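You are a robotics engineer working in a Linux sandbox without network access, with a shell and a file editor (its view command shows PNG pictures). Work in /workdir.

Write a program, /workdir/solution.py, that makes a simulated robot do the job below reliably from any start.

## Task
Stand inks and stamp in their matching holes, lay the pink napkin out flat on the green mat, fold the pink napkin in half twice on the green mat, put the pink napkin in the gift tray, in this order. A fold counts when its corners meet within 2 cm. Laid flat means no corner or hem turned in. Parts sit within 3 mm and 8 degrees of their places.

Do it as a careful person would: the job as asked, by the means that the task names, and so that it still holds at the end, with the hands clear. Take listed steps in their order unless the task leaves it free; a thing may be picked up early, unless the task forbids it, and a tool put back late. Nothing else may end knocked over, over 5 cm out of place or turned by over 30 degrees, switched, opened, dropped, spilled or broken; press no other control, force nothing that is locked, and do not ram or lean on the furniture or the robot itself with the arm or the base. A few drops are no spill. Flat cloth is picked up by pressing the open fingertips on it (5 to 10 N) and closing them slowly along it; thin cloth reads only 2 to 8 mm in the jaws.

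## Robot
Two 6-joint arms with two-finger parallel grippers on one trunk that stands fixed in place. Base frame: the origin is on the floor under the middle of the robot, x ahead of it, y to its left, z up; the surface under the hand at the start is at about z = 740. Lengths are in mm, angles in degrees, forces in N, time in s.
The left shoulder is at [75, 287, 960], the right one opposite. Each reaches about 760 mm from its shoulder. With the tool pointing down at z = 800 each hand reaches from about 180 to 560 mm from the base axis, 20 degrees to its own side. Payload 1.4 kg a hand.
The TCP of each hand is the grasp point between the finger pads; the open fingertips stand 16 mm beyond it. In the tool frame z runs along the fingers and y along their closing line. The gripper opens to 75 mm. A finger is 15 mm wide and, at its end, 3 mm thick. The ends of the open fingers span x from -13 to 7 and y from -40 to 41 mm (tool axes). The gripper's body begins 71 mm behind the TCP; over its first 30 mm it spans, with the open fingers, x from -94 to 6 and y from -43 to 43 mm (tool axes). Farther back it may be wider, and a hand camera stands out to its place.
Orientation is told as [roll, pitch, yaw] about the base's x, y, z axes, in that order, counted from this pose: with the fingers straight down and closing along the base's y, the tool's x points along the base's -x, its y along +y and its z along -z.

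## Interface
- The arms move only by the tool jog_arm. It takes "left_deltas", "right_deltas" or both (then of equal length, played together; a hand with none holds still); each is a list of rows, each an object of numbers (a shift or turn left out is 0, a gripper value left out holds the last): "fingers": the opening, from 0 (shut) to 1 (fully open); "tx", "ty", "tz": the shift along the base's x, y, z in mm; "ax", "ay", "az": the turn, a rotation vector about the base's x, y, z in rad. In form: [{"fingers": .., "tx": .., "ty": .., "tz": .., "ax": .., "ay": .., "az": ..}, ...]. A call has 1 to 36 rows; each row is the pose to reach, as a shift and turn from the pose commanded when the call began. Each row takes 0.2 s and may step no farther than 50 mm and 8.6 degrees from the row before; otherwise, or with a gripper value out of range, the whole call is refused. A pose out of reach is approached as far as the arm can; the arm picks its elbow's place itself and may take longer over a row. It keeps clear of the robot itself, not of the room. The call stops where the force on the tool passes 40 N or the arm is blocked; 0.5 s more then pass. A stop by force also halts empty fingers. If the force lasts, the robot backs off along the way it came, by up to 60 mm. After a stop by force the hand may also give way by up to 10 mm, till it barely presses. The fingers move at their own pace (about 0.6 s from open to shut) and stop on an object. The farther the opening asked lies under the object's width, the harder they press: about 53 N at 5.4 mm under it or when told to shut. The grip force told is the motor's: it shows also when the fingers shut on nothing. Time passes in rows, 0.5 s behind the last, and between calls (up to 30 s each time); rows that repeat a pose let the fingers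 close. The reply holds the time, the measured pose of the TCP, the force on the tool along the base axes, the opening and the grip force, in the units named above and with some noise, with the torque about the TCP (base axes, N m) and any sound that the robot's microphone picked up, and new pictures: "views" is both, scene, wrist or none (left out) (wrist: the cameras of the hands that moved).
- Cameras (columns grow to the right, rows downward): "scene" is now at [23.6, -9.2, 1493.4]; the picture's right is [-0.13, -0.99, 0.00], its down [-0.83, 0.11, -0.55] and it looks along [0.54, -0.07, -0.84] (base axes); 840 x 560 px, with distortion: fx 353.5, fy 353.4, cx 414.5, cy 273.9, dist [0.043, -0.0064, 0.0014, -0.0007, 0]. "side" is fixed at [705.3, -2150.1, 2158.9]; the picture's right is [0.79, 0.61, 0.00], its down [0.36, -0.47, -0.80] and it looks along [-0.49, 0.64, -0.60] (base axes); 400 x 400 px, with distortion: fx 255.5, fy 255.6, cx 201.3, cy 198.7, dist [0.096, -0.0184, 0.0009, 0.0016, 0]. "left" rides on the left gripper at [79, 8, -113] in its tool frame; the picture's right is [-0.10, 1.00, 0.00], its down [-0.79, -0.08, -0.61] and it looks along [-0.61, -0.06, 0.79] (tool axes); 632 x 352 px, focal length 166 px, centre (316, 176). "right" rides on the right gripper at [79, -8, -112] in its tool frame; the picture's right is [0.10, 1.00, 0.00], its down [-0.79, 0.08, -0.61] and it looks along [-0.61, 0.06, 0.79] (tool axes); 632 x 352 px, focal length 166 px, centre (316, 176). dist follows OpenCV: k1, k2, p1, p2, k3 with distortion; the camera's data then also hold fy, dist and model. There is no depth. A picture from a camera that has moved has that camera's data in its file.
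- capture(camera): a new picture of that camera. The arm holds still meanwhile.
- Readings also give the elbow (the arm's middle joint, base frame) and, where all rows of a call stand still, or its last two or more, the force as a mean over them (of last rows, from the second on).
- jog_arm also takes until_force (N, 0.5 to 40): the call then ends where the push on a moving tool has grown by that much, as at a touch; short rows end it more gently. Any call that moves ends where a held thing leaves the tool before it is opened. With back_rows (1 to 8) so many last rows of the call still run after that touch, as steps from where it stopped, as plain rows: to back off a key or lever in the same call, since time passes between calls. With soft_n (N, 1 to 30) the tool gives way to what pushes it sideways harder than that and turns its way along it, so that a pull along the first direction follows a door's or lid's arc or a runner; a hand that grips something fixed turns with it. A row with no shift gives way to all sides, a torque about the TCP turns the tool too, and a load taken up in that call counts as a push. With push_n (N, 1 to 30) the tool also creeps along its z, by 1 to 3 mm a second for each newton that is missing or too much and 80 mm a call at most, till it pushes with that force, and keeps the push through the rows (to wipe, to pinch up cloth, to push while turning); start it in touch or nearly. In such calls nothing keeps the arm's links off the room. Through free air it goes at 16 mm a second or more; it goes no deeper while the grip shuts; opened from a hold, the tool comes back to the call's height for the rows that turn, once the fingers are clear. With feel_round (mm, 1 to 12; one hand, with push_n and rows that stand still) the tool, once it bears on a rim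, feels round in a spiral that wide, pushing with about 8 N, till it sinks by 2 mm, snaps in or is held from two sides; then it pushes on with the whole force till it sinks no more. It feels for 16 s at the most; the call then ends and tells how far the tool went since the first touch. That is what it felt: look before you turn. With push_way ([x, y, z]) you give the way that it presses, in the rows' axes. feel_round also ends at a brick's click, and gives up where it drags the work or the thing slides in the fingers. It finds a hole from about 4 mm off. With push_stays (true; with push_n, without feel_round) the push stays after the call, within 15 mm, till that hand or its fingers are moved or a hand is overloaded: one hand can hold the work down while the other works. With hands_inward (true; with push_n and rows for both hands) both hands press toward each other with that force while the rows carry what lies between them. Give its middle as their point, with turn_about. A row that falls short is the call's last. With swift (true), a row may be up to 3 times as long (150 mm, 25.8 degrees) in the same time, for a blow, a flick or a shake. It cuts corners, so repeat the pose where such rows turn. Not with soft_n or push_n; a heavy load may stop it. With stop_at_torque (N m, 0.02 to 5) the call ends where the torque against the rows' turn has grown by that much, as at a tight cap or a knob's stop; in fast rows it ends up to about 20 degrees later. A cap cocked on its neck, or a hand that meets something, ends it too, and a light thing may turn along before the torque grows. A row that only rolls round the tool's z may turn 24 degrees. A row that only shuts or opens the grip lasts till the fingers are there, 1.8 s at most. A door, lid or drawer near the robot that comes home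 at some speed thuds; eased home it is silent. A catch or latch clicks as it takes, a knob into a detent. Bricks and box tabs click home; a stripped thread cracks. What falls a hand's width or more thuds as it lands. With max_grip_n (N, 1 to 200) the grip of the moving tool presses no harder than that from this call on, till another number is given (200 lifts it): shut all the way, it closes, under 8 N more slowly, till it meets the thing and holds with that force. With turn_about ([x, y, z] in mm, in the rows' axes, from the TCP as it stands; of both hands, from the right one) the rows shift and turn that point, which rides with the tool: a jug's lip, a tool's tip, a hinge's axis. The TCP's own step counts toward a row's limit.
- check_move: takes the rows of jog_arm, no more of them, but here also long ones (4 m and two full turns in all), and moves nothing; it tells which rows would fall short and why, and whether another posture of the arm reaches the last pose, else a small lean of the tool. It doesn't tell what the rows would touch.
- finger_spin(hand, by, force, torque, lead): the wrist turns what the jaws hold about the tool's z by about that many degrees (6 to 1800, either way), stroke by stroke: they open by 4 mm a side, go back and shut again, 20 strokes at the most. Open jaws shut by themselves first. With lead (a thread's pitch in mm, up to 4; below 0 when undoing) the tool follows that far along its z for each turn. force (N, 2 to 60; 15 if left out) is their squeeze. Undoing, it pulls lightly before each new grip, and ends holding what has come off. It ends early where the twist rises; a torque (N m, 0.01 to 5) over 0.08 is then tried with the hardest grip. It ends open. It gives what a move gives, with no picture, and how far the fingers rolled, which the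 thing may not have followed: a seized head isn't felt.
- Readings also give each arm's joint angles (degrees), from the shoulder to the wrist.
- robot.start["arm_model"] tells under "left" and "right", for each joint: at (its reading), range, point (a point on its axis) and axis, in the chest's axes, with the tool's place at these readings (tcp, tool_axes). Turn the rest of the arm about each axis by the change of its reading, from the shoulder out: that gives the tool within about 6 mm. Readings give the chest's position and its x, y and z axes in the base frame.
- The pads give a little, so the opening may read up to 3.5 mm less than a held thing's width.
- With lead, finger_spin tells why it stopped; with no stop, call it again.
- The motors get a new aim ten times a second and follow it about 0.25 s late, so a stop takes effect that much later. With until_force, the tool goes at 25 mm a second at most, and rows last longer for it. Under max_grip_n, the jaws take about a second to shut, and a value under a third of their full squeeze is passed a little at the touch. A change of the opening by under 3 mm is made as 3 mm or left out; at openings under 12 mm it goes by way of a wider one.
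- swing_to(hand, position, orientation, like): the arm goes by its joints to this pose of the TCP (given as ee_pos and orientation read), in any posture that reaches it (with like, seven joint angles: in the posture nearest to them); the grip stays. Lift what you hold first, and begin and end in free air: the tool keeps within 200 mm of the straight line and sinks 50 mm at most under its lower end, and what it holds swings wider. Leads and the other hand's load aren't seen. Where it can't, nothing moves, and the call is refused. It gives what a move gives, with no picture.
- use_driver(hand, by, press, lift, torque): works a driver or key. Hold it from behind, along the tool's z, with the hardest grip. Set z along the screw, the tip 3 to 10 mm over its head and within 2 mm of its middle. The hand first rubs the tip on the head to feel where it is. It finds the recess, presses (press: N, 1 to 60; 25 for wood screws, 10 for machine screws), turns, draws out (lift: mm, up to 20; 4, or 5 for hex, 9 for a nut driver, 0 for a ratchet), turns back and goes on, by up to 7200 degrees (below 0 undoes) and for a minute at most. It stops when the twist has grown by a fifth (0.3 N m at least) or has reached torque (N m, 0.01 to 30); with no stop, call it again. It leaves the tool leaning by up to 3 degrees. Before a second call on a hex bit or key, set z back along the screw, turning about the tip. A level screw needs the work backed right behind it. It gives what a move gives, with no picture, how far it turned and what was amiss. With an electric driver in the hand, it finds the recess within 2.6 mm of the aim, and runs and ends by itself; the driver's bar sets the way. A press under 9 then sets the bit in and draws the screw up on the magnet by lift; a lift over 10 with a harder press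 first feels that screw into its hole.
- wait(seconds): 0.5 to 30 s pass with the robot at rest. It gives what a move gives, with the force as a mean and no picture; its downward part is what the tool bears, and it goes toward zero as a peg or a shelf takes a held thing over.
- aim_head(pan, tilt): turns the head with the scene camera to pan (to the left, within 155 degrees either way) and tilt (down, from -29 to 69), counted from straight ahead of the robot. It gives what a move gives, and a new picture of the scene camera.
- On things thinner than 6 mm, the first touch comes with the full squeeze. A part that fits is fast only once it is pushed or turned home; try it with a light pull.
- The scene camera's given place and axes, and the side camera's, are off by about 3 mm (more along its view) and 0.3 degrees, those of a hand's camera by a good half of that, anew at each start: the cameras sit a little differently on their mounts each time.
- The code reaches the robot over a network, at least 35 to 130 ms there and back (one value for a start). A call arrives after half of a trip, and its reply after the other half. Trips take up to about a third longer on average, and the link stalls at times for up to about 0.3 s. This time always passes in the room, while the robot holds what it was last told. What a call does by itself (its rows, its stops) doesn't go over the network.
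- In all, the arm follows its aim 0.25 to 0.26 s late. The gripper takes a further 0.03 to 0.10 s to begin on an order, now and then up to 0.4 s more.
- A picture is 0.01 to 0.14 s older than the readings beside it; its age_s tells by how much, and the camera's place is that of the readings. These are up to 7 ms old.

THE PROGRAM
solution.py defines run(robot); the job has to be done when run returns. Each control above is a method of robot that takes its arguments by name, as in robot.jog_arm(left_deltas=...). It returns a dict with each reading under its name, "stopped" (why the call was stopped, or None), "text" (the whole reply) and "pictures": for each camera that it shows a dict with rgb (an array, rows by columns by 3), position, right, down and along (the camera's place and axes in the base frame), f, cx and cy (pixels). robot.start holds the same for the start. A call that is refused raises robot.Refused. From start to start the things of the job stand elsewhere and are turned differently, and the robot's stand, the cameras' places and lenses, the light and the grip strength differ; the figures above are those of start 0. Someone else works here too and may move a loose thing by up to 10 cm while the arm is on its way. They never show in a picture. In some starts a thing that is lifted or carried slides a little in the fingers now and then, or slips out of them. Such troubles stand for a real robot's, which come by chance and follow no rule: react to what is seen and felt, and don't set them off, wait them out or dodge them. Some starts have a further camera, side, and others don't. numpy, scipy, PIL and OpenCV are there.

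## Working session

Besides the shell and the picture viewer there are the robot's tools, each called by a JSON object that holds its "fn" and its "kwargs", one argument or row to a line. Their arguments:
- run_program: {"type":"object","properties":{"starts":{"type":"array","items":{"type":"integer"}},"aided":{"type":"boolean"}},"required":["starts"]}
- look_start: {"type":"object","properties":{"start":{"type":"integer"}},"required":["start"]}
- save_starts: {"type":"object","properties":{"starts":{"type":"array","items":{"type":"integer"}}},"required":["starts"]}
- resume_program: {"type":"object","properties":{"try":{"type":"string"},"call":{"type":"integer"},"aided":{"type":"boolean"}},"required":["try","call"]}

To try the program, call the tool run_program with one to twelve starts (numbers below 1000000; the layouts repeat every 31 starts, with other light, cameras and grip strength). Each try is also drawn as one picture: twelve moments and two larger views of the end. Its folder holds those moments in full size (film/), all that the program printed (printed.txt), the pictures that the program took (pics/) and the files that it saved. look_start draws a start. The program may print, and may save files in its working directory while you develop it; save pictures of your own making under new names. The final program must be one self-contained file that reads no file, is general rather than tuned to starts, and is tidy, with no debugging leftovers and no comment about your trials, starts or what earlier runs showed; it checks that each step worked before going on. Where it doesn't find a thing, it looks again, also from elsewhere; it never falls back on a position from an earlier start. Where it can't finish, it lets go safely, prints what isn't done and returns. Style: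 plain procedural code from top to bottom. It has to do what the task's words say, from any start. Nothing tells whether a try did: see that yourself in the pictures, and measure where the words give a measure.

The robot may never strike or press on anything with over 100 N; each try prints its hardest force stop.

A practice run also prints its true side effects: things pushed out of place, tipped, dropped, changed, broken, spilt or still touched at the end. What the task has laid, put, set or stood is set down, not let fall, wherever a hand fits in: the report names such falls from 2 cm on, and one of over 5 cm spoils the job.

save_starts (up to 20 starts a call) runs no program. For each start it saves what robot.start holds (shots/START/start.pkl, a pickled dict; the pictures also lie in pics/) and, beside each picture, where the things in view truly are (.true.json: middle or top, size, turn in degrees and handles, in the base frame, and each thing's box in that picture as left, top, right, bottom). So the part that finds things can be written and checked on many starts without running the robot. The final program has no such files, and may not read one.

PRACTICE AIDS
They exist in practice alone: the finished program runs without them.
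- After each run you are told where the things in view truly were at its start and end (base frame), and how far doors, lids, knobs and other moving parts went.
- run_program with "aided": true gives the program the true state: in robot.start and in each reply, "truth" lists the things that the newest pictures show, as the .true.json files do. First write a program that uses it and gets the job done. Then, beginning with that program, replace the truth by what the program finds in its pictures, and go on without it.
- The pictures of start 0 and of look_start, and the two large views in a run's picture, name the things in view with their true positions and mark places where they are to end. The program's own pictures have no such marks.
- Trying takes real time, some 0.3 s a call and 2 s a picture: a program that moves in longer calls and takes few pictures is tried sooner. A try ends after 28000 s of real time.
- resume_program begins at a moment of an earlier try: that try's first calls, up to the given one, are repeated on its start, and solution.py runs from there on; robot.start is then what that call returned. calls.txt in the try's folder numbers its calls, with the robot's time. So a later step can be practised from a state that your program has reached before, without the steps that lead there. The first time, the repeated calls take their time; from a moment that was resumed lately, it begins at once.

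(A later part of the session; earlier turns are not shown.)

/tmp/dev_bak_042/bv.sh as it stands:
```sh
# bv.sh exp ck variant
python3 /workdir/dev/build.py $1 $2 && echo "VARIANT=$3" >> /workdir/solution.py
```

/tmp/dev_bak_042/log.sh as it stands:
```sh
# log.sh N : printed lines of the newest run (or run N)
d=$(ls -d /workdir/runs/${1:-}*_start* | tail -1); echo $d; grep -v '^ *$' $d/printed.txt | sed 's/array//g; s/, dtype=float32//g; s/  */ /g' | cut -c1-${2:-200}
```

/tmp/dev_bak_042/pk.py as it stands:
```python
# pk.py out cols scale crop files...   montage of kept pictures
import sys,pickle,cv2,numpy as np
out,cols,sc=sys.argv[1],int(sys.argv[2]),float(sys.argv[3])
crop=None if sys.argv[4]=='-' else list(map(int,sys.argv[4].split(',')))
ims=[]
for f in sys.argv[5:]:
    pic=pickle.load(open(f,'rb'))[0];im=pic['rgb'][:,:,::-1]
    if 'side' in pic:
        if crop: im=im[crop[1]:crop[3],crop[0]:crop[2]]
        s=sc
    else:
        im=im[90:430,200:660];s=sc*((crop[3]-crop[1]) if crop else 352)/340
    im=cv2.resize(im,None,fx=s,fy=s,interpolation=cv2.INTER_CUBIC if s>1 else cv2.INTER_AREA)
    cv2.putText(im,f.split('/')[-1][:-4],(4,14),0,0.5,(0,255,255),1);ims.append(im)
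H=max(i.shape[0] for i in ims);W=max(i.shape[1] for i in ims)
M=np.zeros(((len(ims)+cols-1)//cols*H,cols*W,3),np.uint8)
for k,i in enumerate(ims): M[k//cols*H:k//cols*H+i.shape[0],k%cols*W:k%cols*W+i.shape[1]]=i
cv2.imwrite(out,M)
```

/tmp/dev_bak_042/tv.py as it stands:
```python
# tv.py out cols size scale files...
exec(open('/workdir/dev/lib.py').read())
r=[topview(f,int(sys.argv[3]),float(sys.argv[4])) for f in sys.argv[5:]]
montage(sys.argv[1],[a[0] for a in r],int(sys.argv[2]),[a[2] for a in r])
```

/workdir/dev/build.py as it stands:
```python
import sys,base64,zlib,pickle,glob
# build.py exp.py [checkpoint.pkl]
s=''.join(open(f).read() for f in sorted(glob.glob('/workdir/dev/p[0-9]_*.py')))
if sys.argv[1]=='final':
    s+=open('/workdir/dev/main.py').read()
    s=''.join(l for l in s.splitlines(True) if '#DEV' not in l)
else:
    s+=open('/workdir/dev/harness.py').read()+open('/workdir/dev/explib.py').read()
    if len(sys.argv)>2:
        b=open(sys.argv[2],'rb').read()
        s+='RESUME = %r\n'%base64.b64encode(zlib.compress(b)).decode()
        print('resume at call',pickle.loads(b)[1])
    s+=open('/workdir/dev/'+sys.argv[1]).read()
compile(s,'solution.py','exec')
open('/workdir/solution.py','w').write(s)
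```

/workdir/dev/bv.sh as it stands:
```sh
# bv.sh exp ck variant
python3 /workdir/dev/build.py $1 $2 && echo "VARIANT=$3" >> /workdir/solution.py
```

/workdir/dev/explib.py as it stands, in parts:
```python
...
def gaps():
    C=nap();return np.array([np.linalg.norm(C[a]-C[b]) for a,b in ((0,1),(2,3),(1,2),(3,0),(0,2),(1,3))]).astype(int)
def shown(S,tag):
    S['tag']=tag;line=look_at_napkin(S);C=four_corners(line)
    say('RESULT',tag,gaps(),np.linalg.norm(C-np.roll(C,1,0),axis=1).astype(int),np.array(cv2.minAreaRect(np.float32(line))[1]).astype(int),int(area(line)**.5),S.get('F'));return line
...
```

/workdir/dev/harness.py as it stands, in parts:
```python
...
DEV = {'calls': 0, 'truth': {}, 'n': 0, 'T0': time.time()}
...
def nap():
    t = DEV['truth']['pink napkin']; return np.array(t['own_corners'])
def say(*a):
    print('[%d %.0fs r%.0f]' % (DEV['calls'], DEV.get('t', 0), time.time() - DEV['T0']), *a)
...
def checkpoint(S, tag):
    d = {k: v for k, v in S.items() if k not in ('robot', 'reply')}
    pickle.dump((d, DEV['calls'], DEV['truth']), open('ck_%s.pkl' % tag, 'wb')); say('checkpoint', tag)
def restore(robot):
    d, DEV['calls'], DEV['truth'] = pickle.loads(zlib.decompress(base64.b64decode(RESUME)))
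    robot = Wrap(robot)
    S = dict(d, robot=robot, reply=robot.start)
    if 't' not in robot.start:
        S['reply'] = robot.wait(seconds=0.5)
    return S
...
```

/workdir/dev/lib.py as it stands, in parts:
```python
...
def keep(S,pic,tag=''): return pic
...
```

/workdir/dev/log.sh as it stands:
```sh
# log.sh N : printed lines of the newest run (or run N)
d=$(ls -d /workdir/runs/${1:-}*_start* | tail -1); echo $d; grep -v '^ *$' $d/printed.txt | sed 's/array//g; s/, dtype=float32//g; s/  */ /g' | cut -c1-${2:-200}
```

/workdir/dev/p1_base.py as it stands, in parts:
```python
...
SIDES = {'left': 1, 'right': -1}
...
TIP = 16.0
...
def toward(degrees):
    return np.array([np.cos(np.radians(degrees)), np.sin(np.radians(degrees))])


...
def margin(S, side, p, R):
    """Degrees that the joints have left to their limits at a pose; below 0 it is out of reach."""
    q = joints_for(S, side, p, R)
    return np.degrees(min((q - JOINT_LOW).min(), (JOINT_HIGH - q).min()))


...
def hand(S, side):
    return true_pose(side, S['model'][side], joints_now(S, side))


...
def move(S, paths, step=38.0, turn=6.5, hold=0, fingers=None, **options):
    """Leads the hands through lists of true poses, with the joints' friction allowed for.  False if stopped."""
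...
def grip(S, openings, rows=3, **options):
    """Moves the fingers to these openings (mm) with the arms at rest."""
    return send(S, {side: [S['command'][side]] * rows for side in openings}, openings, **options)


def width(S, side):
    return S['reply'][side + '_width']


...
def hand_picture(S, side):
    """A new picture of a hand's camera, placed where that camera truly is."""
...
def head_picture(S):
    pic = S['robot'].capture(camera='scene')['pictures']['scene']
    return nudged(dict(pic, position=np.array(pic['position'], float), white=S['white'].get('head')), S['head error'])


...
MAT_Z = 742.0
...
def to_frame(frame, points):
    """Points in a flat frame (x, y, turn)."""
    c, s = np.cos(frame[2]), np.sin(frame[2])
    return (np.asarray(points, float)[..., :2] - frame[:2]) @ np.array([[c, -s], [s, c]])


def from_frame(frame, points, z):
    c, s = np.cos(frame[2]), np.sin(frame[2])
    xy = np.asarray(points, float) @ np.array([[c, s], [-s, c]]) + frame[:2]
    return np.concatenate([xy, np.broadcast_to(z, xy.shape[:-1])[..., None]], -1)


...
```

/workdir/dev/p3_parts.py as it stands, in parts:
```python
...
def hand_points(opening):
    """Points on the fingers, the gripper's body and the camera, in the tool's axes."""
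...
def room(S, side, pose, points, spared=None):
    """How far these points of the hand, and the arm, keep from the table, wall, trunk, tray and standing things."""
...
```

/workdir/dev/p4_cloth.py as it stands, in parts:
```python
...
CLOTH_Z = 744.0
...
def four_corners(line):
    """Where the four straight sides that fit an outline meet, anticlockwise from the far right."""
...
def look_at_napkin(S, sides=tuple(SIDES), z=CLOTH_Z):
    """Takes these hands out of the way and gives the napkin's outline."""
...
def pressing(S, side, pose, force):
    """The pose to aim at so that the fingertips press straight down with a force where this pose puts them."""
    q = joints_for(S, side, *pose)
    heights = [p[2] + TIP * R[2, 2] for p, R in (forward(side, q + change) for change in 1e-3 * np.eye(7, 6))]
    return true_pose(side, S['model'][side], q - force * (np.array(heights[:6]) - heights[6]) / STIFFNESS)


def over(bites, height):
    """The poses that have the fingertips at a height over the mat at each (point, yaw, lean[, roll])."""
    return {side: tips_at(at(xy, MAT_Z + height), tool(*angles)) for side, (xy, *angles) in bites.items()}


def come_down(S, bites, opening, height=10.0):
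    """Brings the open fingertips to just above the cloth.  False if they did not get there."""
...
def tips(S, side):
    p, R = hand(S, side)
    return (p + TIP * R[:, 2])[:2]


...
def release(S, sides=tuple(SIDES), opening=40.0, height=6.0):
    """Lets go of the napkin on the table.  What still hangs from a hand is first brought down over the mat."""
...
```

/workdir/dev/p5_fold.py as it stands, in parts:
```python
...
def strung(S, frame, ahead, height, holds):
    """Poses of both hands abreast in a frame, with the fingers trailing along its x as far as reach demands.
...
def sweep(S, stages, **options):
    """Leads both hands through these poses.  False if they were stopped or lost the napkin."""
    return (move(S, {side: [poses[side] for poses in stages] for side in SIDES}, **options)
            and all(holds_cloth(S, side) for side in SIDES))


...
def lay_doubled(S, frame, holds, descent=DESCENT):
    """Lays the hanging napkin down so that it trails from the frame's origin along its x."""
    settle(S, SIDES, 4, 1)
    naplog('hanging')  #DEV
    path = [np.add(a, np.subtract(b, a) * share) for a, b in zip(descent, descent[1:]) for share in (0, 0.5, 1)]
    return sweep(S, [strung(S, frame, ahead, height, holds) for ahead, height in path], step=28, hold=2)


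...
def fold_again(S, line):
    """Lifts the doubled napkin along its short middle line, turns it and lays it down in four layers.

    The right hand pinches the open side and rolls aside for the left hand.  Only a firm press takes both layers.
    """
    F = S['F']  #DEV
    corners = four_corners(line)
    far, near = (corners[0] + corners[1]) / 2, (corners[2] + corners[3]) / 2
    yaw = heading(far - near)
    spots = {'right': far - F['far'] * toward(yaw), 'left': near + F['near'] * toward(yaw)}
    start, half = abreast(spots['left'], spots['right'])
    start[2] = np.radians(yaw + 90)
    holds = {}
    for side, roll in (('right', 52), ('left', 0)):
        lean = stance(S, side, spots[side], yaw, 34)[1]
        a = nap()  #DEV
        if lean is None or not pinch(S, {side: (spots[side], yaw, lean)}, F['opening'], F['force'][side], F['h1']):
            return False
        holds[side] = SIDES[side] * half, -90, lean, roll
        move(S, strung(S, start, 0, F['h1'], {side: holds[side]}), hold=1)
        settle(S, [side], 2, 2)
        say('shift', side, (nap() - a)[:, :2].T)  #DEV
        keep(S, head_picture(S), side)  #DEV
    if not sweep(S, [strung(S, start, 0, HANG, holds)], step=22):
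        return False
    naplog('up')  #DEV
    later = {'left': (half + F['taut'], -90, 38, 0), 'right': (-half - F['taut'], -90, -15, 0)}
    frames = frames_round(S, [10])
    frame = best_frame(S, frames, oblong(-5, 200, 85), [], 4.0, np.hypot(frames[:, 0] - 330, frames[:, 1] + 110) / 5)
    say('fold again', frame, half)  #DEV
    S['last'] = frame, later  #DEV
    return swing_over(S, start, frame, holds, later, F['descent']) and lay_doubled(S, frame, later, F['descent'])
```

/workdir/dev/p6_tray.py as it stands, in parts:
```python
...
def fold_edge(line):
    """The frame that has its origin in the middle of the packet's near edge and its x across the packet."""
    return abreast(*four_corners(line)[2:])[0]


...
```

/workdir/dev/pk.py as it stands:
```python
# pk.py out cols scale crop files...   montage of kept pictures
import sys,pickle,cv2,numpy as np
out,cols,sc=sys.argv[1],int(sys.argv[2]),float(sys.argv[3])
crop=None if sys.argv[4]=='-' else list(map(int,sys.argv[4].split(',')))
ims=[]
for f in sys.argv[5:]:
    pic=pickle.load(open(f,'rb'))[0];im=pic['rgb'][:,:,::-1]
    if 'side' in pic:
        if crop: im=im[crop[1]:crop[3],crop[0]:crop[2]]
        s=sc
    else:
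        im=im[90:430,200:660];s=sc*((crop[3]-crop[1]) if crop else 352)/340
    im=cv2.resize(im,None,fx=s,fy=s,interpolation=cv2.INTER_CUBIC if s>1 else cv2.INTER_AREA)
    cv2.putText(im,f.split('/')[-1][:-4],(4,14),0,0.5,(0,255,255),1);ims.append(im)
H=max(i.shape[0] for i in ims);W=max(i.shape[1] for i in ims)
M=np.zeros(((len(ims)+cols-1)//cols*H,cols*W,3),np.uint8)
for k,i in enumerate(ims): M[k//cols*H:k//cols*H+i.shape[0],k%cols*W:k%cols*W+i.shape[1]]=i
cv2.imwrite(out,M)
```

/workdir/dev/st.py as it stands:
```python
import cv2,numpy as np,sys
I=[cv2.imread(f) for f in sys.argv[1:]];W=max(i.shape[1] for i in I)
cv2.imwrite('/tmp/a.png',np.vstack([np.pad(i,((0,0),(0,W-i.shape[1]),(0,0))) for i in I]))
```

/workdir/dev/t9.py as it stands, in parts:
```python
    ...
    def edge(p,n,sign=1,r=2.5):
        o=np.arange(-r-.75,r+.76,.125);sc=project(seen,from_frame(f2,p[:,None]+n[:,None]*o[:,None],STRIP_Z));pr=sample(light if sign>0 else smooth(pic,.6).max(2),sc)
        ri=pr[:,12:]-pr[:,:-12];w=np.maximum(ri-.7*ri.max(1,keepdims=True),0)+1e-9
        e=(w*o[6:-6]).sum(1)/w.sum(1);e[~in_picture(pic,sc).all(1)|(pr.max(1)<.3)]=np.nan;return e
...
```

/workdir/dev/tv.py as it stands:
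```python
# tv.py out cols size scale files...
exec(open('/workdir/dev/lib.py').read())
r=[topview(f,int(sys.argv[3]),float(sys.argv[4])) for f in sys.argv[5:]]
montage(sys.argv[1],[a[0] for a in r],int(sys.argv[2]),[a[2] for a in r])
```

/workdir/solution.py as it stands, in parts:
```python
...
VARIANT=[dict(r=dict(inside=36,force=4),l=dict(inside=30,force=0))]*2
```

{"fn": "resume_program", "kwargs": {
  "try": "043_start2",
  "call": 468,
  "aided": true
}}

```text
start 2: the program ran to its end; ended at 875 s after 53 calls; force stops 0; side effects: none; picture: runs/044_start2/film.png
truly, at the start (base frame, mm): gift tray middle [388.0, 220.0, 754.0], turned -149.0 degrees; blue ink bottle middle [219.0, -226.0, 769.0], turned 35.0 degrees; red ink bottle middle [311.0, -356.0, 769.0], turned 108.0 degrees; yellow ink bottle middle [404.0, -383.0, 769.0], turned -34.0 degrees; green ink bottle middle [259.0, -396.0, 769.0], turned 0.0 degrees; snowflake stamp middle [424.0, -454.0, 767.0], turned 18.0 degrees; pink napkin middle [561.0, -326.0, 756.0], its own corners [[530.0, -233.0, 744.0], [513.0, -313.0, 741.0], [552.0, -492.0, 741.0], [644.0, -270.0, 741.0]], 32% lying open; green mat top [425.0, -100.0, 742.0], turned -90.0 degrees; gift tray top [405.0, 194.0, 746.0], turned -149.0 degrees
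truly, at the end (base frame, mm): gift tray middle [386.0, 185.0, 754.0], turned 166.0 degrees; blue ink bottle middle [490.0, 268.0, 773.0], turned 137.0 degrees; red ink bottle middle [452.0, 277.0, 773.0], turned -157.0 degrees; yellow ink bottle middle [413.0, 287.0, 773.0], turned 65.0 degrees; green ink bottle middle [376.0, 296.0, 773.0], turned 104.0 degrees; snowflake stamp middle [336.0, 306.0, 771.0], turned 132.0 degrees; pink napkin middle [385.0, -93.0, 746.0], its own corners [[442.0, -186.0, 743.0], [493.0, -99.0, 744.0], [496.0, -110.0, 743.0], [467.0, -159.0, 743.0]], 30% lying open; green mat top [425.0, -100.0, 742.0], turned -90.0 degrees; gift tray top [379.0, 154.0, 746.0], turned 166.0 degrees; green album page middle [347.0, -615.0, 755.0], turned -87.0 degrees
ging open 0.3 top 770.0 [[442, -188, 743], [494, -101, 744], [497, -112, 743], [466, -160, 743]] 
[521 875s r267] after open 0.3 top 773.0 [[442, -186, 743], [493, -99, 744], [496, -110, 743], [467, -159, 743]] 
[521 875s r267] AFTER [[119.0, 190.0, 190.0, 150.0], [-94.0, -23.0, -34.0, -74.0]] 100
```

```bash
cd /workdir; sh dev/log.sh 044 260 | grep -v ' open '; python3 dev/pk.py /tmp/a.png 2 2 150,100,480,352 runs/044_start2/p*grabbed.pkl
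```

```text
/workdir/runs/044_start2
[469 783s r41] == {'r': {'inside': 36, 'force': 4}, 'l': {'inside': 30, 'force': 0}}
[469 783s r41] before [[152.0, 136.0, 146.0, 134.0], [-75.0, -79.0, -78.0, -80.0]] 18
[477 798s r66] right f [0.2, -1.5, 24.5] [-10.2, -1.0, 21.4] w 5.1 tips [ 9.7 -60.6] [ 18.6 -56.3] 0.9 shift [[-11.0, 2.0, 2.0, 4.0], [-8.0, 2.0, 2.0, 1.0]]
[485 810s r106] left f [0.3, 0.5, 3.0] [-7.0, 4.3, 8.1] w 2.2 tips [ 8.1 59.4] [21.6 56.7] 1.2 shift [[9.0, 9.0, 7.0, 7.0], [1.0, 1.0, -2.0, -1.0]]
[488 816s r138] hang [[206.0, 221.0, 218.0, 215.0], [-76.0, -15.0, -27.0, -66.0]] [144. 185. 184. 149.] [2.2, 1.8]
[495 829s r184] AFTER [[135.0, 191.0, 191.0, 150.0], [-94.0, -23.0, -33.0, -74.0]] 90
[496 829s r185] == {'r': {'inside': 36, 'force': 4}, 'l': {'inside': 30, 'force': 0}}
[496 829s r185] before [[136.0, 191.0, 191.0, 150.0], [-93.0, -22.0, -32.0, -73.0]] 90
[504 844s r199] right f [1.2, -2.6, 19.3] [-11.4, -1.6, 25.6] w 1.1 tips [ 12.8 -60.5] [ 15.8 -58.2] 1.7 shift [[-18.0, -1.0, -1.0, -1.0], [-8.0, -2.0, -2.0, -1.0]]
[512 856s r234] left f [1.0, 0.7, 9.1] [-6.7, 4.7, 7.2] w 0.0 tips [ 6.4 65. ] [20.5 56.3] 2.0 shift [[5.0, -0.0, 1.0, 3.0], [6.0, 5.0, 4.0, 3.0]]
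stopped: stopped in row 5 (right hand): the held thing left the tool; the commanded pose is now the measured one
[515 860s r246] hang [[123.0, 190.0, 191.0, 152.0], [-95.0, -18.0, -30.0, -71.0]] [189. 188. 189. 189.] [0.0, 0.0]
[521 875s r267] AFTER [[119.0, 190.0, 190.0, 150.0], [-94.0, -23.0, -34.0, -74.0]] 100
```

View /tmp/a.png

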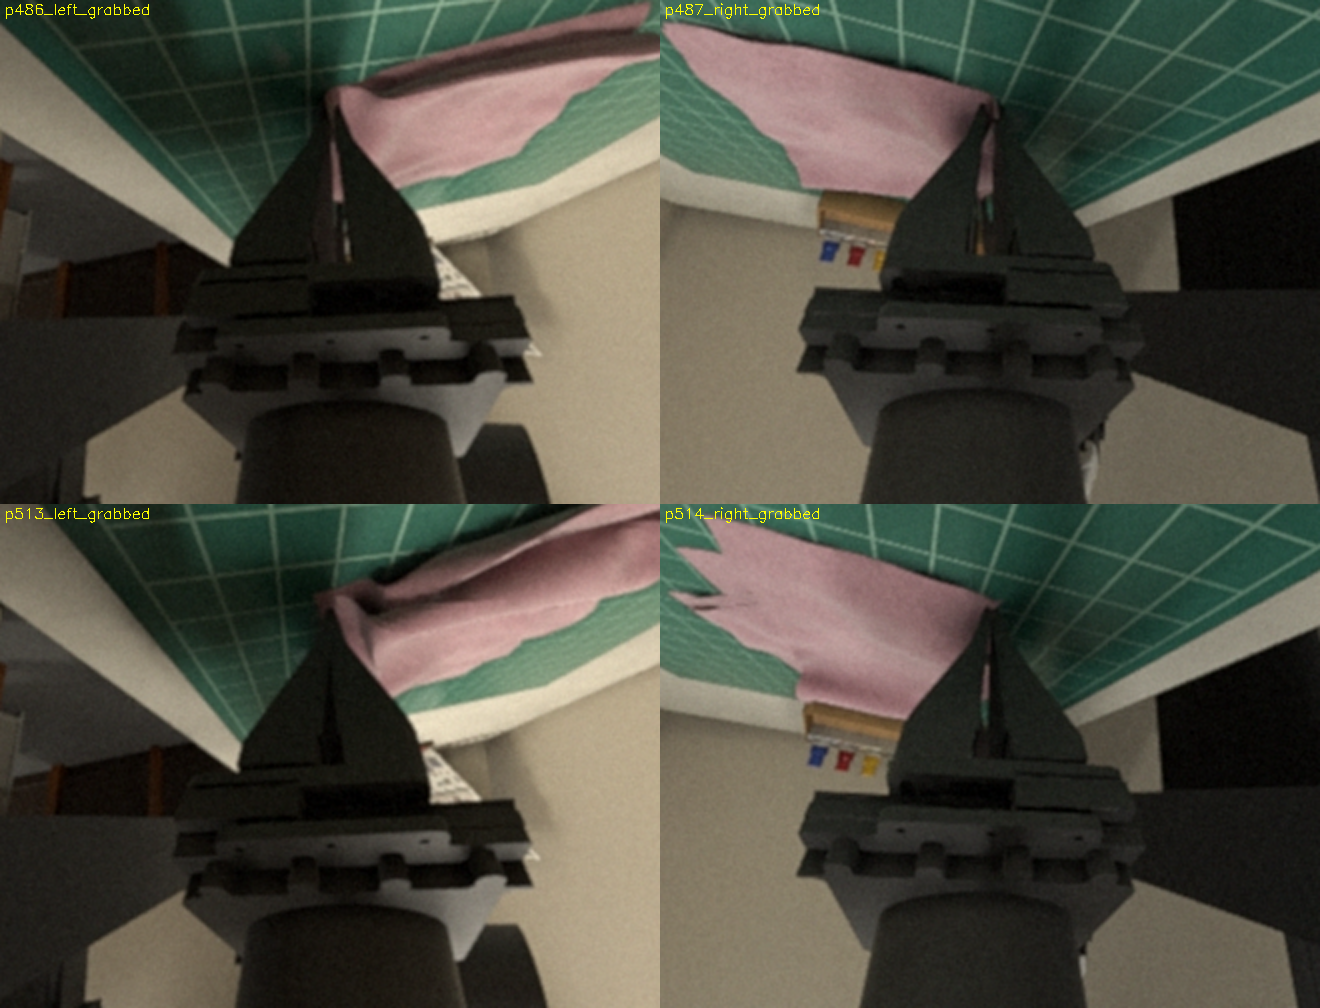

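```bash
cd /workdir; sh dev/log.sh 041 230; sh dev/log.sh 034 230 | head -14; cat runs/024_start2/calls.txt | tail -2; ls runs/024_start*/ck*
```

```text
/workdir/runs/041_start2
[401 648s r100] fold1 open 0.5 top 761.0 [[530, 28, 743], [517, 31, 743], [525, -279, 743], [524, -282, 749]] 
[410 670s r156] pinch [('right', ([ 512.4, -125.8, 0.3, 6. ]))] [([-1. , -1.2, 28.1])] [([-0.6, -3.2])] [2.0]
[413 674s r176] shift right [[ 12. 13. 16. 16.]
 [-22. -21. 24. 28.]]
stopped: stopped in row 16 (left hand): the arm was blocked; the commanded pose is now the measured one
[422 695s r253] pinch [('left', ([ 393.9, -126.4, 0.3, 21. ]))] [([-1.1, 1.3, 3.1])] [([-1. , 0.4])] [2.2]
[425 698s r264] shift left [[-7. -2. -6. -7.]
 [ 0. -2. 0. 0.]]
[427 700s r276] up open 0.09 top 915.0 [[554, -103, 793], [546, -92, 788], [546, -110, 773], [533, -131, 772]] 
[427 700s r276] fold again [ 330. -109.5 0.2] 59.210087
[429 709s r313] hanging open 0.08 top 911.0 [[586, -119, 757], [586, -126, 760], [556, -128, 749], [548, -129, 757]] 
[430 712s r328] laid True open 0.23 top 777.0 [[478, -158, 743], [468, -160, 743], [473, -157, 743], [460, -166, 743]] 
[430 712s r328] [10 15 5 19 5 10]
[433 717s r349] hanging open 0.07 top 921.0 [[540, -135, 766], [540, -138, 772], [528, -144, 760], [510, -146, 768]] 
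[434 720s r366] again 1 [[136, -76], [125, -75], [130, -77], [117, -81]] [11 13 5 19 6 9]
[436 725s r384] hanging open 0.07 top 913.0 [[582, -126, 757], [582, -128, 762], [571, -132, 748], [562, -134, 755]] 
[437 728s r400] again 2 [[126, -68], [107, -69], [108, -73], [102, -72]] [18 6 4 23 17 5]
[439 733s r420] hanging open 0.06 top 910.0 [[587, -136, 761], [587, -135, 767], [573, -140, 752], [568, -140, 759]] 
[440 736s r438] again 3 [[134, -76], [120, -77], [127, -78], [116, -81]] [14 10 7 18 8 5]
[442 741s r461] hanging open 0.07 top 918.0 [[581, -121, 757], [582, -123, 762], [573, -124, 747], [565, -126, 753]] 
[443 745s r479] again 0 [[133, -76], [116, -80], [127, -79], [115, -82]] [17 12 10 19 7 3]
[448 752s r498] fold2 open 0.25 top 763.0 [[475, -162, 743], [460, -168, 744], [469, -166, 743], [458, -170, 743]] 
[448 752s r498] RESULT fold2 [16 11 9 18 7 3] [150 155 155 158] [158 160] 154 {'far': 18, 'near': 16, 'h1': 16, 'opening': 34, 'taut': 3, 'force': {'left': 24, 'right': 24}, 'descent': ((250, 168), (130, 126), (30, 24), (0, 12)), 
[448 752s r498] checkpoint twice
/workdir/runs/034_start2
[381 603s r3] pull open 0.98 top 749.0 [[584, 23, 743], [274, 24, 747], [266, -281, 748], [581, -290, 749]] 
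[381 603s r3] fold once [ 390. -124.5 0. ] 136.36122667910797
[391 628s r45] pinch [('left', ([430.3, 4.2, -90.3, 3. ])), ('right', ([ 429. , -268.5, 89.7, 3. ]))] [([-0.9, -2.6, 12. ]), ([-1.4, -0.4, 11.3])] [([-1.3, -2.1]), ([-2.1, -0.3])] [2.2, 1.8]
[394 635s r69] hanging open 0.08 top 934.0 [[602, 33, 787], [601, 29, 782], [581, -274, 769], [608, -275, 777]] 
[395 639s r86] laid True open 0.48 top 764.0 [[530, 28, 743], [517, 31, 743], [524, -279, 743], [523, -282, 749]] 
[400 648s r101] fold1 open 0.5 top 761.0 [[530, 28, 743], [517, 31, 743], [525, -279, 743], [524, -282, 749]] 
[400 648s r101] RESULT fold1 [ 13 6 310 310 307 313] [155 313 149 318] [320 157] 218 {'far': 24, 'near': 20, 'h1': 30, 'h2': 4, 'opening': 40, 'taut': 3}
[400 648s r101] checkpoint once
[407 662s r131] pinch [('left', ([ 398.1, -126.3, 0.3, 21. ]))] [([-0.8, 1.7, 11.1])] [([-0.5, 2.6])] [1.5]
[410 666s r148] first open 0.45 top 777.0 [[510, 17, 743], [503, 25, 743], [511, -276, 744], [506, -273, 750]] 
[421 680s r188] second 2.6 open 0.44 top 780.0 [[524, 2, 743], [511, 16, 743], [515, -269, 744], [515, -256, 750]] 
[423 683s r198] up open 0.08 top 934.0 [[530, -115, 790], [524, -102, 770], [521, -132, 769], [521, -135, 787]] 
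[423 683s r198] fold again [ 330. -109.5 0.2] 54.14592
799 1416.4 s jog_arm
800 1416.4 s capture
runs/024_start11/ck_flat0.pkl
runs/024_start11/ck_flat1.pkl
runs/024_start11/ck_flat2.pkl
runs/024_start11/ck_once1.pkl
runs/024_start11/ck_once2.pkl
runs/024_start11/ck_parts.pkl
runs/024_start11/ck_ready.pkl
runs/024_start11/ck_twice1.pkl
runs/024_start11/ck_twice2.pkl
runs/024_start16/ck_flat0.pkl
runs/024_start16/ck_flat1.pkl
runs/024_start16/ck_flat2.pkl
runs/024_start16/ck_once1.pkl
runs/024_start16/ck_once2.pkl
runs/024_start16/ck_parts.pkl
runs/024_start16/ck_ready.pkl
runs/024_start16/ck_twice1.pkl
runs/024_start16/ck_twice2.pkl
runs/024_start2/ck_flat0.pkl
runs/024_start2/ck_flat1.pkl
runs/024_start2/ck_flat2.pkl
runs/024_start2/ck_once0.pkl
runs/024_start2/ck_once1.pkl
runs/024_start2/ck_once2.pkl
runs/024_start2/ck_parts.pkl
runs/024_start2/ck_ready.pkl
runs/024_start2/ck_twice0.pkl
runs/024_start2/ck_twice1.pkl
runs/024_start4/ck_flat0.pkl
runs/024_start4/ck_once0.pkl
runs/024_start4/ck_parts.pkl
runs/024_start4/ck_ready.pkl
runs/024_start4/ck_twice0.pkl
runs/024_start5/ck_flat0.pkl
runs/024_start5/ck_once0.pkl
runs/024_start5/ck_ready.pkl
runs/024_start5/ck_twice0.pkl
runs/024_start7/ck_parts.pkl
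runs/024_start7/ck_ready.pkl
```

```bash
cd /workdir; python3 - <<'E'
def sub(f,a,b):
    s=open(f).read();assert s.count(a)>=1,(f,a);open(f,'w').write(s.replace(a,b))
f='/workdir/dev/p5_fold.py'
sub(f,"""    spots = {'right': far - F['far'] * toward(yaw), 'left': near + F['near'] * toward(yaw)}""",
"""    far, near = far + F['shift'] * toward(yaw + 90), near + F['shift'] * toward(yaw + 90)
    spots = {'right': far - F['far'] * toward(yaw), 'left': near + F['near'] * toward(yaw)}""")
sub(f,"""later = {'left': (half + F['taut'], -90, 38, 0), 'right': (-half - F['taut'], -90, -15, 0)}""","""later = {'left': (half + F['taut'], -90, F['leans'][0], F['trail2']), 'right': (-half - F['taut'], -90, F['leans'][1], F['trail2'])}""")
sub(f,"np.hypot(frames[:, 0] - 330, frames[:, 1] + 110) / 5","np.hypot(frames[:, 0] - F['x2'], frames[:, 1] + 110) / 5")
sub(f,"""    say('fold again', frame, half)  #DEV""","""    say('fold again', frame, half, [[round(room(S, s, strung(S, frame, *st, later)[s], hand_points(4))) for s in SIDES] + [round(margin(S, s, *strung(S, frame, *st, later)[s])) for s in SIDES] for st in F['descent']])  #DEV""")
E
cat > dev/exp31.py <<'E'
def run(robot):
    S=restore(robot);S['F']=dict(dict(far=18,near=16,h1=16,opening=34,taut=3,force=dict(left=8,right=24),descent=((240,168),(130,126),(40,26),(0,14)),shift=3,leans=(34,-17),trail2=35,x2=395,trail=10),**VARIANT)
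    try:
        line=look_at_napkin(S)
        ok=fold_again(S,line);frame,holds=S['last'];say('laid',ok,to_frame(frame,nap()).T.round().tolist(),gaps().max());keep(S,head_picture(S),'laid')
        for side in SIDES: keep(S,hand_picture(S,side),'laid')
        release(S,opening=26,height=14);line=shown(S,'fold2');say(to_frame(frame,nap()).T.round().tolist(),to_frame(frame,four_corners(line)).T.round().tolist());checkpoint(S,'twice')
    except Exception: print(traceback.format_exc())
    print(' \n'*1100)
E
sh dev/bv.sh exp31.py runs/034_start2/ck_once.pkl '{}'; python3 dev/mock.py runs/034_start2/ck_once.pkl runs/041_start2/p401_head_fold1.pkl | grep -v '^ *$' | cut -c1-200 | grep -A8 'fold again'
```

```text
resume at call 400
[428 42s r0] fold again [ 375.  -109.5    0.2] 58.864586 [[153, 189, 46, 23], [109, 147, 59, 23], [17, 47, 49, 25], [20, 35, 44, 22]]
[430 50s r0] hanging open 0.5 top 761.0 [[530, 28, 743], [517, 31, 743], [525, -279, 743], [524, -282, 749]] 
[431 55s r0] laid True [[177.0, 164.0, 118.0, 117.0], [108.0, 114.0, -193.0, -196.0]] 313
[439 64s r0] fold2 open 0.5 top 761.0 [[530, 28, 743], [517, 31, 743], [525, -279, 743], [524, -282, 749]] 
[439 64s r0] RESULT fold2 [ 13   6 310 310 307 313] [154 313 148 317] [320 157] 218 {'far': 18, 'near': 16, 'h1': 16, 'opening': 34, 'taut': 3, 'force': {'left': 8, 'right': 24}, 'descent': ((240, 168
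[439 64s r0] [[177.0, 164.0, 118.0, 117.0], [108.0, 114.0, -193.0, -196.0]] [[123.0, 178.0, 32.0, -30.0], [-197.0, 112.0, 138.0, -173.0]]
[439 64s r0] checkpoint twice
```

```bash
cd /workdir; sed -i 's/oblong(-5, 200, 85)/oblong(-10, 160, 85)/' dev/p5_fold.py; sh dev/bv.sh exp31.py runs/034_start2/ck_once.pkl 'dict(trail2=44)'; python3 dev/mock.py runs/034_start2/ck_once.pkl runs/041_start2/p401_head_fold1.pkl | grep 'fold again'
```

```text
resume at call 400
[428 42s r0] fold again [ 395.  -109.5    0.2] 58.864586 [[153, 178, 48, 23], [109, 136, 53, 23], [15, 36, 48, 25], [17, 24, 44, 20]]
```

{"fn": "resume_program", "kwargs": {
  "try": "034_start2",
  "call": 400,
  "aided": true
}}

```text
start 2: the program ran to its end; ended at 715 s after 38 calls; force stops 0; side effects: none; picture: runs/045_start2/film.png
truly, at the start (base frame, mm): gift tray middle [388.0, 220.0, 754.0], turned -149.0 degrees; blue ink bottle middle [219.0, -226.0, 769.0], turned 35.0 degrees; red ink bottle middle [311.0, -356.0, 769.0], turned 108.0 degrees; yellow ink bottle middle [404.0, -383.0, 769.0], turned -34.0 degrees; green ink bottle middle [259.0, -396.0, 769.0], turned 0.0 degrees; snowflake stamp middle [424.0, -454.0, 767.0], turned 18.0 degrees; pink napkin middle [561.0, -326.0, 756.0], its own corners [[530.0, -233.0, 744.0], [513.0, -313.0, 741.0], [552.0, -492.0, 741.0], [644.0, -270.0, 741.0]], 32% lying open; green mat top [425.0, -100.0, 742.0], turned -90.0 degrees; gift tray top [405.0, 194.0, 746.0], turned -149.0 degrees
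truly, at the end (base frame, mm): gift tray middle [377.0, 218.0, 754.0], turned -144.0 degrees; blue ink bottle middle [380.0, 351.0, 773.0], turned -173.0 degrees; red ink bottle middle [348.0, 328.0, 773.0], turned -107.0 degrees; yellow ink bottle middle [317.0, 305.0, 773.0], turned 114.0 degrees; green ink bottle middle [285.0, 282.0, 773.0], turned 155.0 degrees; snowflake stamp middle [252.0, 258.0, 771.0], turned -178.0 degrees; pink napkin middle [444.0, -101.0, 747.0], its own corners [[526.0, -170.0, 743.0], [516.0, -152.0, 745.0], [530.0, -166.0, 743.0], [519.0, -171.0, 743.0]], 26% lying open; green mat top [425.0, -100.0, 742.0], turned -90.0 degrees; gift tray top [395.0, 193.0, 746.0], turned -144.0 degrees; green album page middle [347.0, -615.0, 755.0], turned -87.0 degrees
4}, 'descent': ((240, 168), (130, 126), (40, 26), (0, 14)), 'shift': 3, 'leans': (34, -17), 'trail2': 44, 'x2': 395, 'trail': 10}
[438 715s r225] [[119.0, 112.0, 123.0, 111.0], [-82.0, -63.0, -79.0, -82.0]] [[127.0, 132.0, -26.0, -30.0], [-84.0, 77.0, 77.0, -76.0]]
[438 715s r225] checkpoint twice
```

```bash
cd /workdir; sh dev/log.sh 045 200; python3 dev/pk.py /tmp/b.png 2 1 - runs/045_start2/p*[tT]_laid.pkl; python3 dev/tv.py /tmp/c.png 3 400 0.7 runs/045_start2/p*head_{laid,fold2}.pkl;python3 dev/st.py /tmp/b.png /tmp/c.png
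```

```text
/workdir/runs/045_start2
[401 648s r2] fold1 open 0.5 top 761.0 [[530, 28, 743], [517, 31, 743], [525, -279, 743], [524, -282, 749]] 
[409 669s r56] pinch [('right', ([ 512.4, -123. , 0.2, 6. ]))] [([-1.5, -2.5, 27.4])] [([-0.9, -4.6])] [2.2]
[412 673s r72] shift right [[ 23. 15. 15. 17.]
 [-31. -20. 27. 33.]]
[422 689s r126] pinch [('left', ([ 394.6, -123.5, 0.2, 21. ]))] [([-1.8, 4.3, 14.2])] [([-1.6, 3.5])] [2.0]
[425 692s r135] shift left [[ -9. -11. -9. -13.]
 [ -1. -3. -3. -5.]]
[427 694s r146] up open 0.08 top 920.0 [[547, -128, 796], [539, -114, 791], [543, -138, 778], [538, -143, 778]] 
[427 694s r147] fold again [ 395. -109.5 0.2] 58.905968 [[153, 178, 48, 23], [109, 136, 53, 23], [15, 36, 48, 25], [17, 24, 44, 20]]
[429 701s r179] hanging open 0.08 top 923.0 [[649, -136, 785], [646, -127, 786], [641, -145, 770], [633, -141, 771]] 
[430 706s r198] laid True [[119.0, 112.0, 123.0, 111.0], [-83.0, -63.0, -79.0, -82.0]] 21
[438 715s r225] fold2 open 0.26 top 767.0 [[526, -170, 743], [516, -152, 745], [530, -166, 743], [519, -171, 743]] 
[438 715s r225] RESULT fold2 [20 12 19 7 5 19] [157 160 157 152] [163 159] 155 {'far': 18, 'near': 16, 'h1': 16, 'opening': 34, 'taut': 3, 'force': {'left': 8, 'right': 24}, 'descent': ((240, 168), (1
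[438 715s r225] [[119.0, 112.0, 123.0, 111.0], [-82.0, -63.0, -79.0, -82.0]] [[127.0, 132.0, -26.0, -30.0], [-84.0, 77.0, 77.0, -76.0]]
[438 715s r225] checkpoint twice
```

View /tmp/a.png

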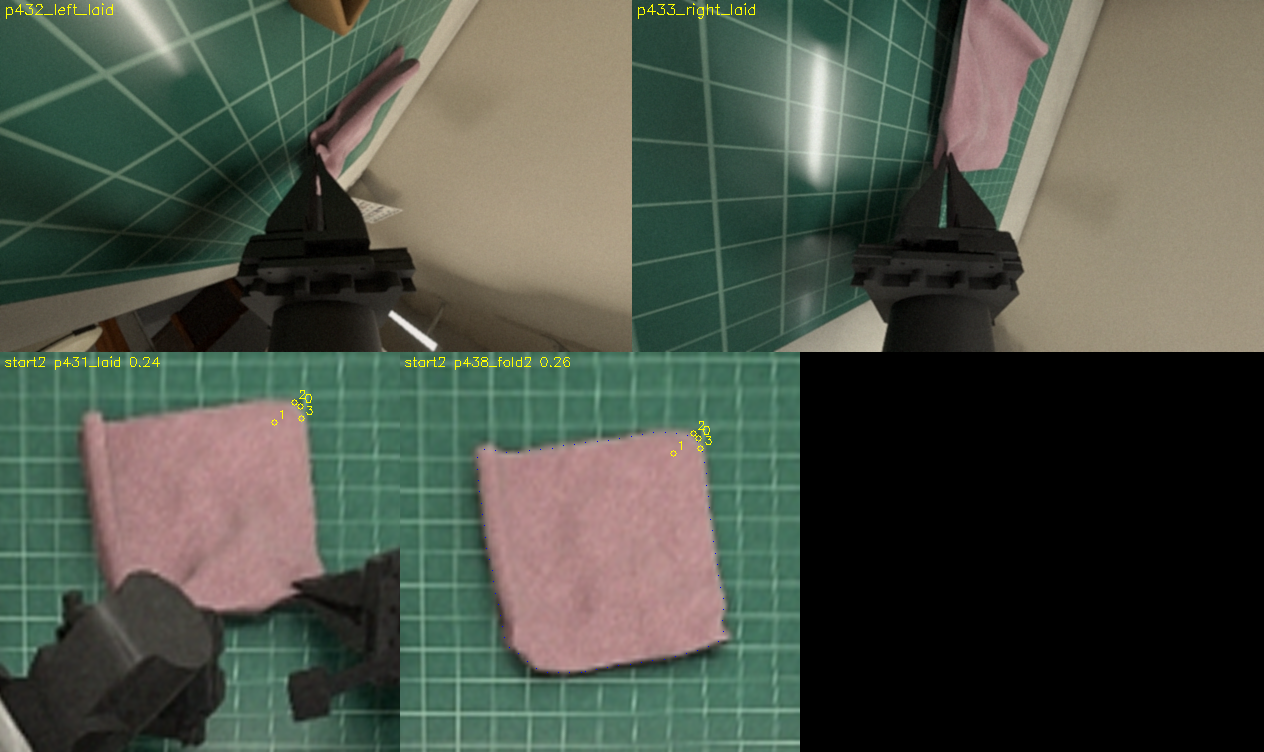

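```bash
cd /workdir; cat > dev/exp32.py <<'E'
def scoop(S,edge,side,aside,lean,roll=55,w=30,depth=28,force=1.5,step=5):
    turn=-90*SIDES[side];c,s=np.cos(np.radians(roll)),np.sin(np.radians(roll))
    bite=lambda a,w:{side:(from_frame(edge,[a+w/2*c,aside],0)[:2],np.degrees(edge[2])+turn,lean,-np.sign(turn)*roll)}
    pose=lambda a,w,z=0:over(bite(a,w),(w/2+3)*s+z+7*np.sin(np.radians(lean))*c)[side]
    pr=lambda a,w:pressing(S,side,pose(a,w),force)
    say(side,'margin',margin(S,side,*pose(-18,w)),'room',room(S,side,pose(-18,w),hand_points(w)),room(S,side,pose(depth,0),hand_points(0)))
    come_down(S,bite(-18,w),w,(w/2+3)*s+10);a=nap()
    move(S,{side:[pose(-18,w),pr(-18,w)]},step=10,hold=2);f=S['reply'][side+'_force']
    move(S,{side:pr(depth,w)},step=step,hold=2);p,R=hand(S,side)
    say(side,'f',f,S['reply'][side+'_force'],'lower tip',to_frame(edge,tips(S,side))-[w/2*c,0],((p+TIP*R[:,2]-MAT_Z)[2]-(w/2+3)*s).round(1),'shift',(to_frame(edge,nap())-to_frame(edge,a)).T.round().tolist())
    keep(S,hand_picture(S,side),'under');keep(S,head_picture(S),'under')
    ws=np.linspace(w,0,6)[1:]
    if not move(S,{side:[pose(depth,x,1) for x in ws]},hold=2,fingers={side:ws}): grip(S,{side:0})
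    say(side,'w',width(S,side),'shift',(to_frame(edge,nap())-to_frame(edge,a)).T.round().tolist())
    return aside,turn,lean,roll
def cycle(S,V):
    line=look_at_napkin(S,z=CLOTH_Z+6);edge=fold_edge(line);say('==',V);say('before',to_frame(edge,nap()).T.round().tolist(),gaps().max())
    holds={}
    for side in V.get('order',('right','left')):
        holds[side]=scoop(S,edge,side,**V[side[0]])
        if V.get('h1'): move(S,strung(S,edge,28,V['h1'],{side:holds[side]}),step=8,hold=1)
    later={s:h[:3]+(V.get('trail',30),) for s,h in holds.items()}
    sweep(S,[strung(S,edge,a,h,holds) for a,h in ((28,10),(28,30),(90,120))]+[strung(S,edge,220,190,later)],step=24,hold=3)
    say('hang',to_frame(edge,nap()).T.round().tolist(),932-nap()[:,2],[width(S,s) for s in SIDES])
    lay_doubled(S,np.r_[from_frame(edge,[25,0],0)[:2],edge[2]],later,((220,187),(130,137),(30,31),(0,14)))
    release(S,opening=26,height=14);S['tag']='after';line=look_at_napkin(S,z=CLOTH_Z+6);say('AFTER',to_frame(fold_edge(line),nap()).T.round().tolist(),gaps().max())
def run(robot):
    S=restore(robot);S['F']=dict(trail=10)
    try:
        for V in VARIANT:
            cycle(S,V)
            if gaps().max()>40: break
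    except Exception: print(traceback.format_exc())
    print(' \n'*1100)
E
sh dev/bv.sh exp32.py runs/045_start2/ck_twice.pkl '[dict(r=dict(aside=-60,lean=20),l=dict(aside=54,lean=32,roll=48),h1=15)]*2';python3 dev/mock.py runs/045_start2/ck_twice.pkl runs/045_start2/p438_head_fold2.pkl | grep -E 'margin|Error'
```

```text
resume at call 438
[439 0s r0] right margin -213.69618600810307 room 26.609115976275007 14.321835311940049
[451 30s r0] left margin 42.02478648857628 room 21.22923432291418 9.403827403165451
[473 70s r0] right margin -213.69618600810307 room 26.609115976275007 14.321835311940049
[485 100s r1] left margin 42.02478648857628 room 21.22923432291418 9.403827403165451
```

{"fn": "resume_program", "kwargs": {
  "try": "045_start2",
  "call": 438,
  "aided": true
}}

```text
start 2: the program ran to its end; ended at 790 s after 34 calls; force stops 1, the hardest at 40 N; side effects: none; picture: runs/046_start2/film.png
truly, at the start (base frame, mm): gift tray middle [388.0, 220.0, 754.0], turned -149.0 degrees; blue ink bottle middle [219.0, -226.0, 769.0], turned 35.0 degrees; red ink bottle middle [311.0, -356.0, 769.0], turned 108.0 degrees; yellow ink bottle middle [404.0, -383.0, 769.0], turned -34.0 degrees; green ink bottle middle [259.0, -396.0, 769.0], turned 0.0 degrees; snowflake stamp middle [424.0, -454.0, 767.0], turned 18.0 degrees; pink napkin middle [561.0, -326.0, 756.0], its own corners [[530.0, -233.0, 744.0], [513.0, -313.0, 741.0], [552.0, -492.0, 741.0], [644.0, -270.0, 741.0]], 32% lying open; green mat top [425.0, -100.0, 742.0], turned -90.0 degrees; gift tray top [405.0, 194.0, 746.0], turned -149.0 degrees
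truly, at the end (base frame, mm): gift tray middle [377.0, 218.0, 754.0], turned -144.0 degrees; blue ink bottle middle [380.0, 351.0, 773.0], turned -173.0 degrees; red ink bottle middle [348.0, 328.0, 773.0], turned -107.0 degrees; yellow ink bottle middle [317.0, 305.0, 773.0], turned 114.0 degrees; green ink bottle middle [285.0, 282.0, 773.0], turned 155.0 degrees; snowflake stamp middle [252.0, 258.0, 771.0], turned -178.0 degrees; pink napkin middle [464.0, -66.0, 752.0], its own corners [[560.0, -112.0, 743.0], [560.0, -91.0, 743.0], [546.0, -129.0, 743.0], [528.0, -121.0, 742.0]], 22% lying open; green mat top [425.0, -100.0, 742.0], turned -90.0 degrees; gift tray top [395.0, 193.0, 746.0], turned -144.0 degrees; green album page middle [347.0, -615.0, 755.0], turned -87.0 degrees
nging open 0.1 top 937.0 [[599, -103, 761], [605, -91, 760], [565, -92, 753], [561, -68, 757]] 
[472 790s r340] after open 0.22 top 772.0 [[560, -112, 743], [560, -91, 743], [546, -129, 743], [528, -121, 742]] 
[472 790s r340] AFTER [[105.0, 119.0, 83.0, 75.0], [-132.0, -117.0, -135.0, -117.0]] 43
```

```bash
cd /workdir; sh dev/log.sh 046 200| grep -v ' open '; python3 dev/pk.py /tmp/b.png 4 1.3 200,60,440,300 runs/046_start2/p*[tT]_under.pkl; python3 dev/tv.py /tmp/c.png 4 310 0.8 runs/046_start2/p*head_{under,after}.pkl;python3 dev/st.py /tmp/b.png /tmp/c.png
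```

```text
/workdir/runs/046_start2
[439 715s r226] == {'r': {'aside': -60, 'lean': 20}, 'l': {'aside': 54, 'lean': 32, 'roll': 48}, 'h1': 15}
[439 715s r226] before [[151.0, 144.0, 155.0, 144.0], [-80.0, -60.0, -76.0, -80.0]] 20
[439 715s r226] right margin -213.76926773005206 room 26.609115976275007 14.321835311940049
NOTE 443 ["right hand out of reach, approached as far as the arm can: row 14 (row 14: the arm would meet the robot's body; short by 22.0 mm and 1.0 degrees)"]
refused: it found no way there; nothing moved
NOTE 445 ["right hand out of reach, approached as far as the arm can: row 2 (row 2: the arm would meet the robot's body; short by 5.0 mm and 0.0 degrees)"]
refused: it found no way there; nothing moved
NOTE 448 ["right hand out of reach, approached as far as the arm can: row 21 (row 21: the arm would meet the robot's body; short by 19.0 mm and 4.0 degrees)"]
stopped: stopped in row 22 (right hand): the arm was blocked (hand on something outside); the commanded pose is now the measured one
[448 743s r247] right f [0.8, -1.8, 5.1] [-1.3, 3.1, 0.8] lower tip [-55.3 -86.3] -5.7 shift [[0.0, 0.0, 0.0, 0.0], [0.0, 0.0, 0.0, 0.0]]
[451 749s r253] right w 0.0 shift [[0.0, 0.0, 0.0, 0.0], [0.0, 0.0, 0.0, 0.0]]
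[452 750s r254] left margin 42.2017881377059 room 21.22923432291418 9.403827403165451
stopped: stopped in row 10 (left hand): the force on the tool passed its limit at 40 N (the readings are from after the stop); the commanded pose is now the measured one
[459 763s r262] left f [-0.9, 0.3, 6.8] [-2.9, 1.3, 2.8] lower tip [-9.5 49. ] -0.9 shift [[0.0, 0.0, 0.0, 0.0], [0.0, 0.0, 0.0, 0.0]]
[462 766s r273] left w 2.0 shift [[-2.0, 1.0, -1.0, -1.0], [-6.0, -5.0, -6.0, -4.0]]
[465 776s r312] hang [[231.0, 237.0, 198.0, 195.0], [-22.0, -11.0, -11.0, 12.0]] [175. 176. 182. 178.] [2.0, 0.0]
[472 790s r340] AFTER [[105.0, 119.0, 83.0, 75.0], [-132.0, -117.0, -135.0, -117.0]] 43
```

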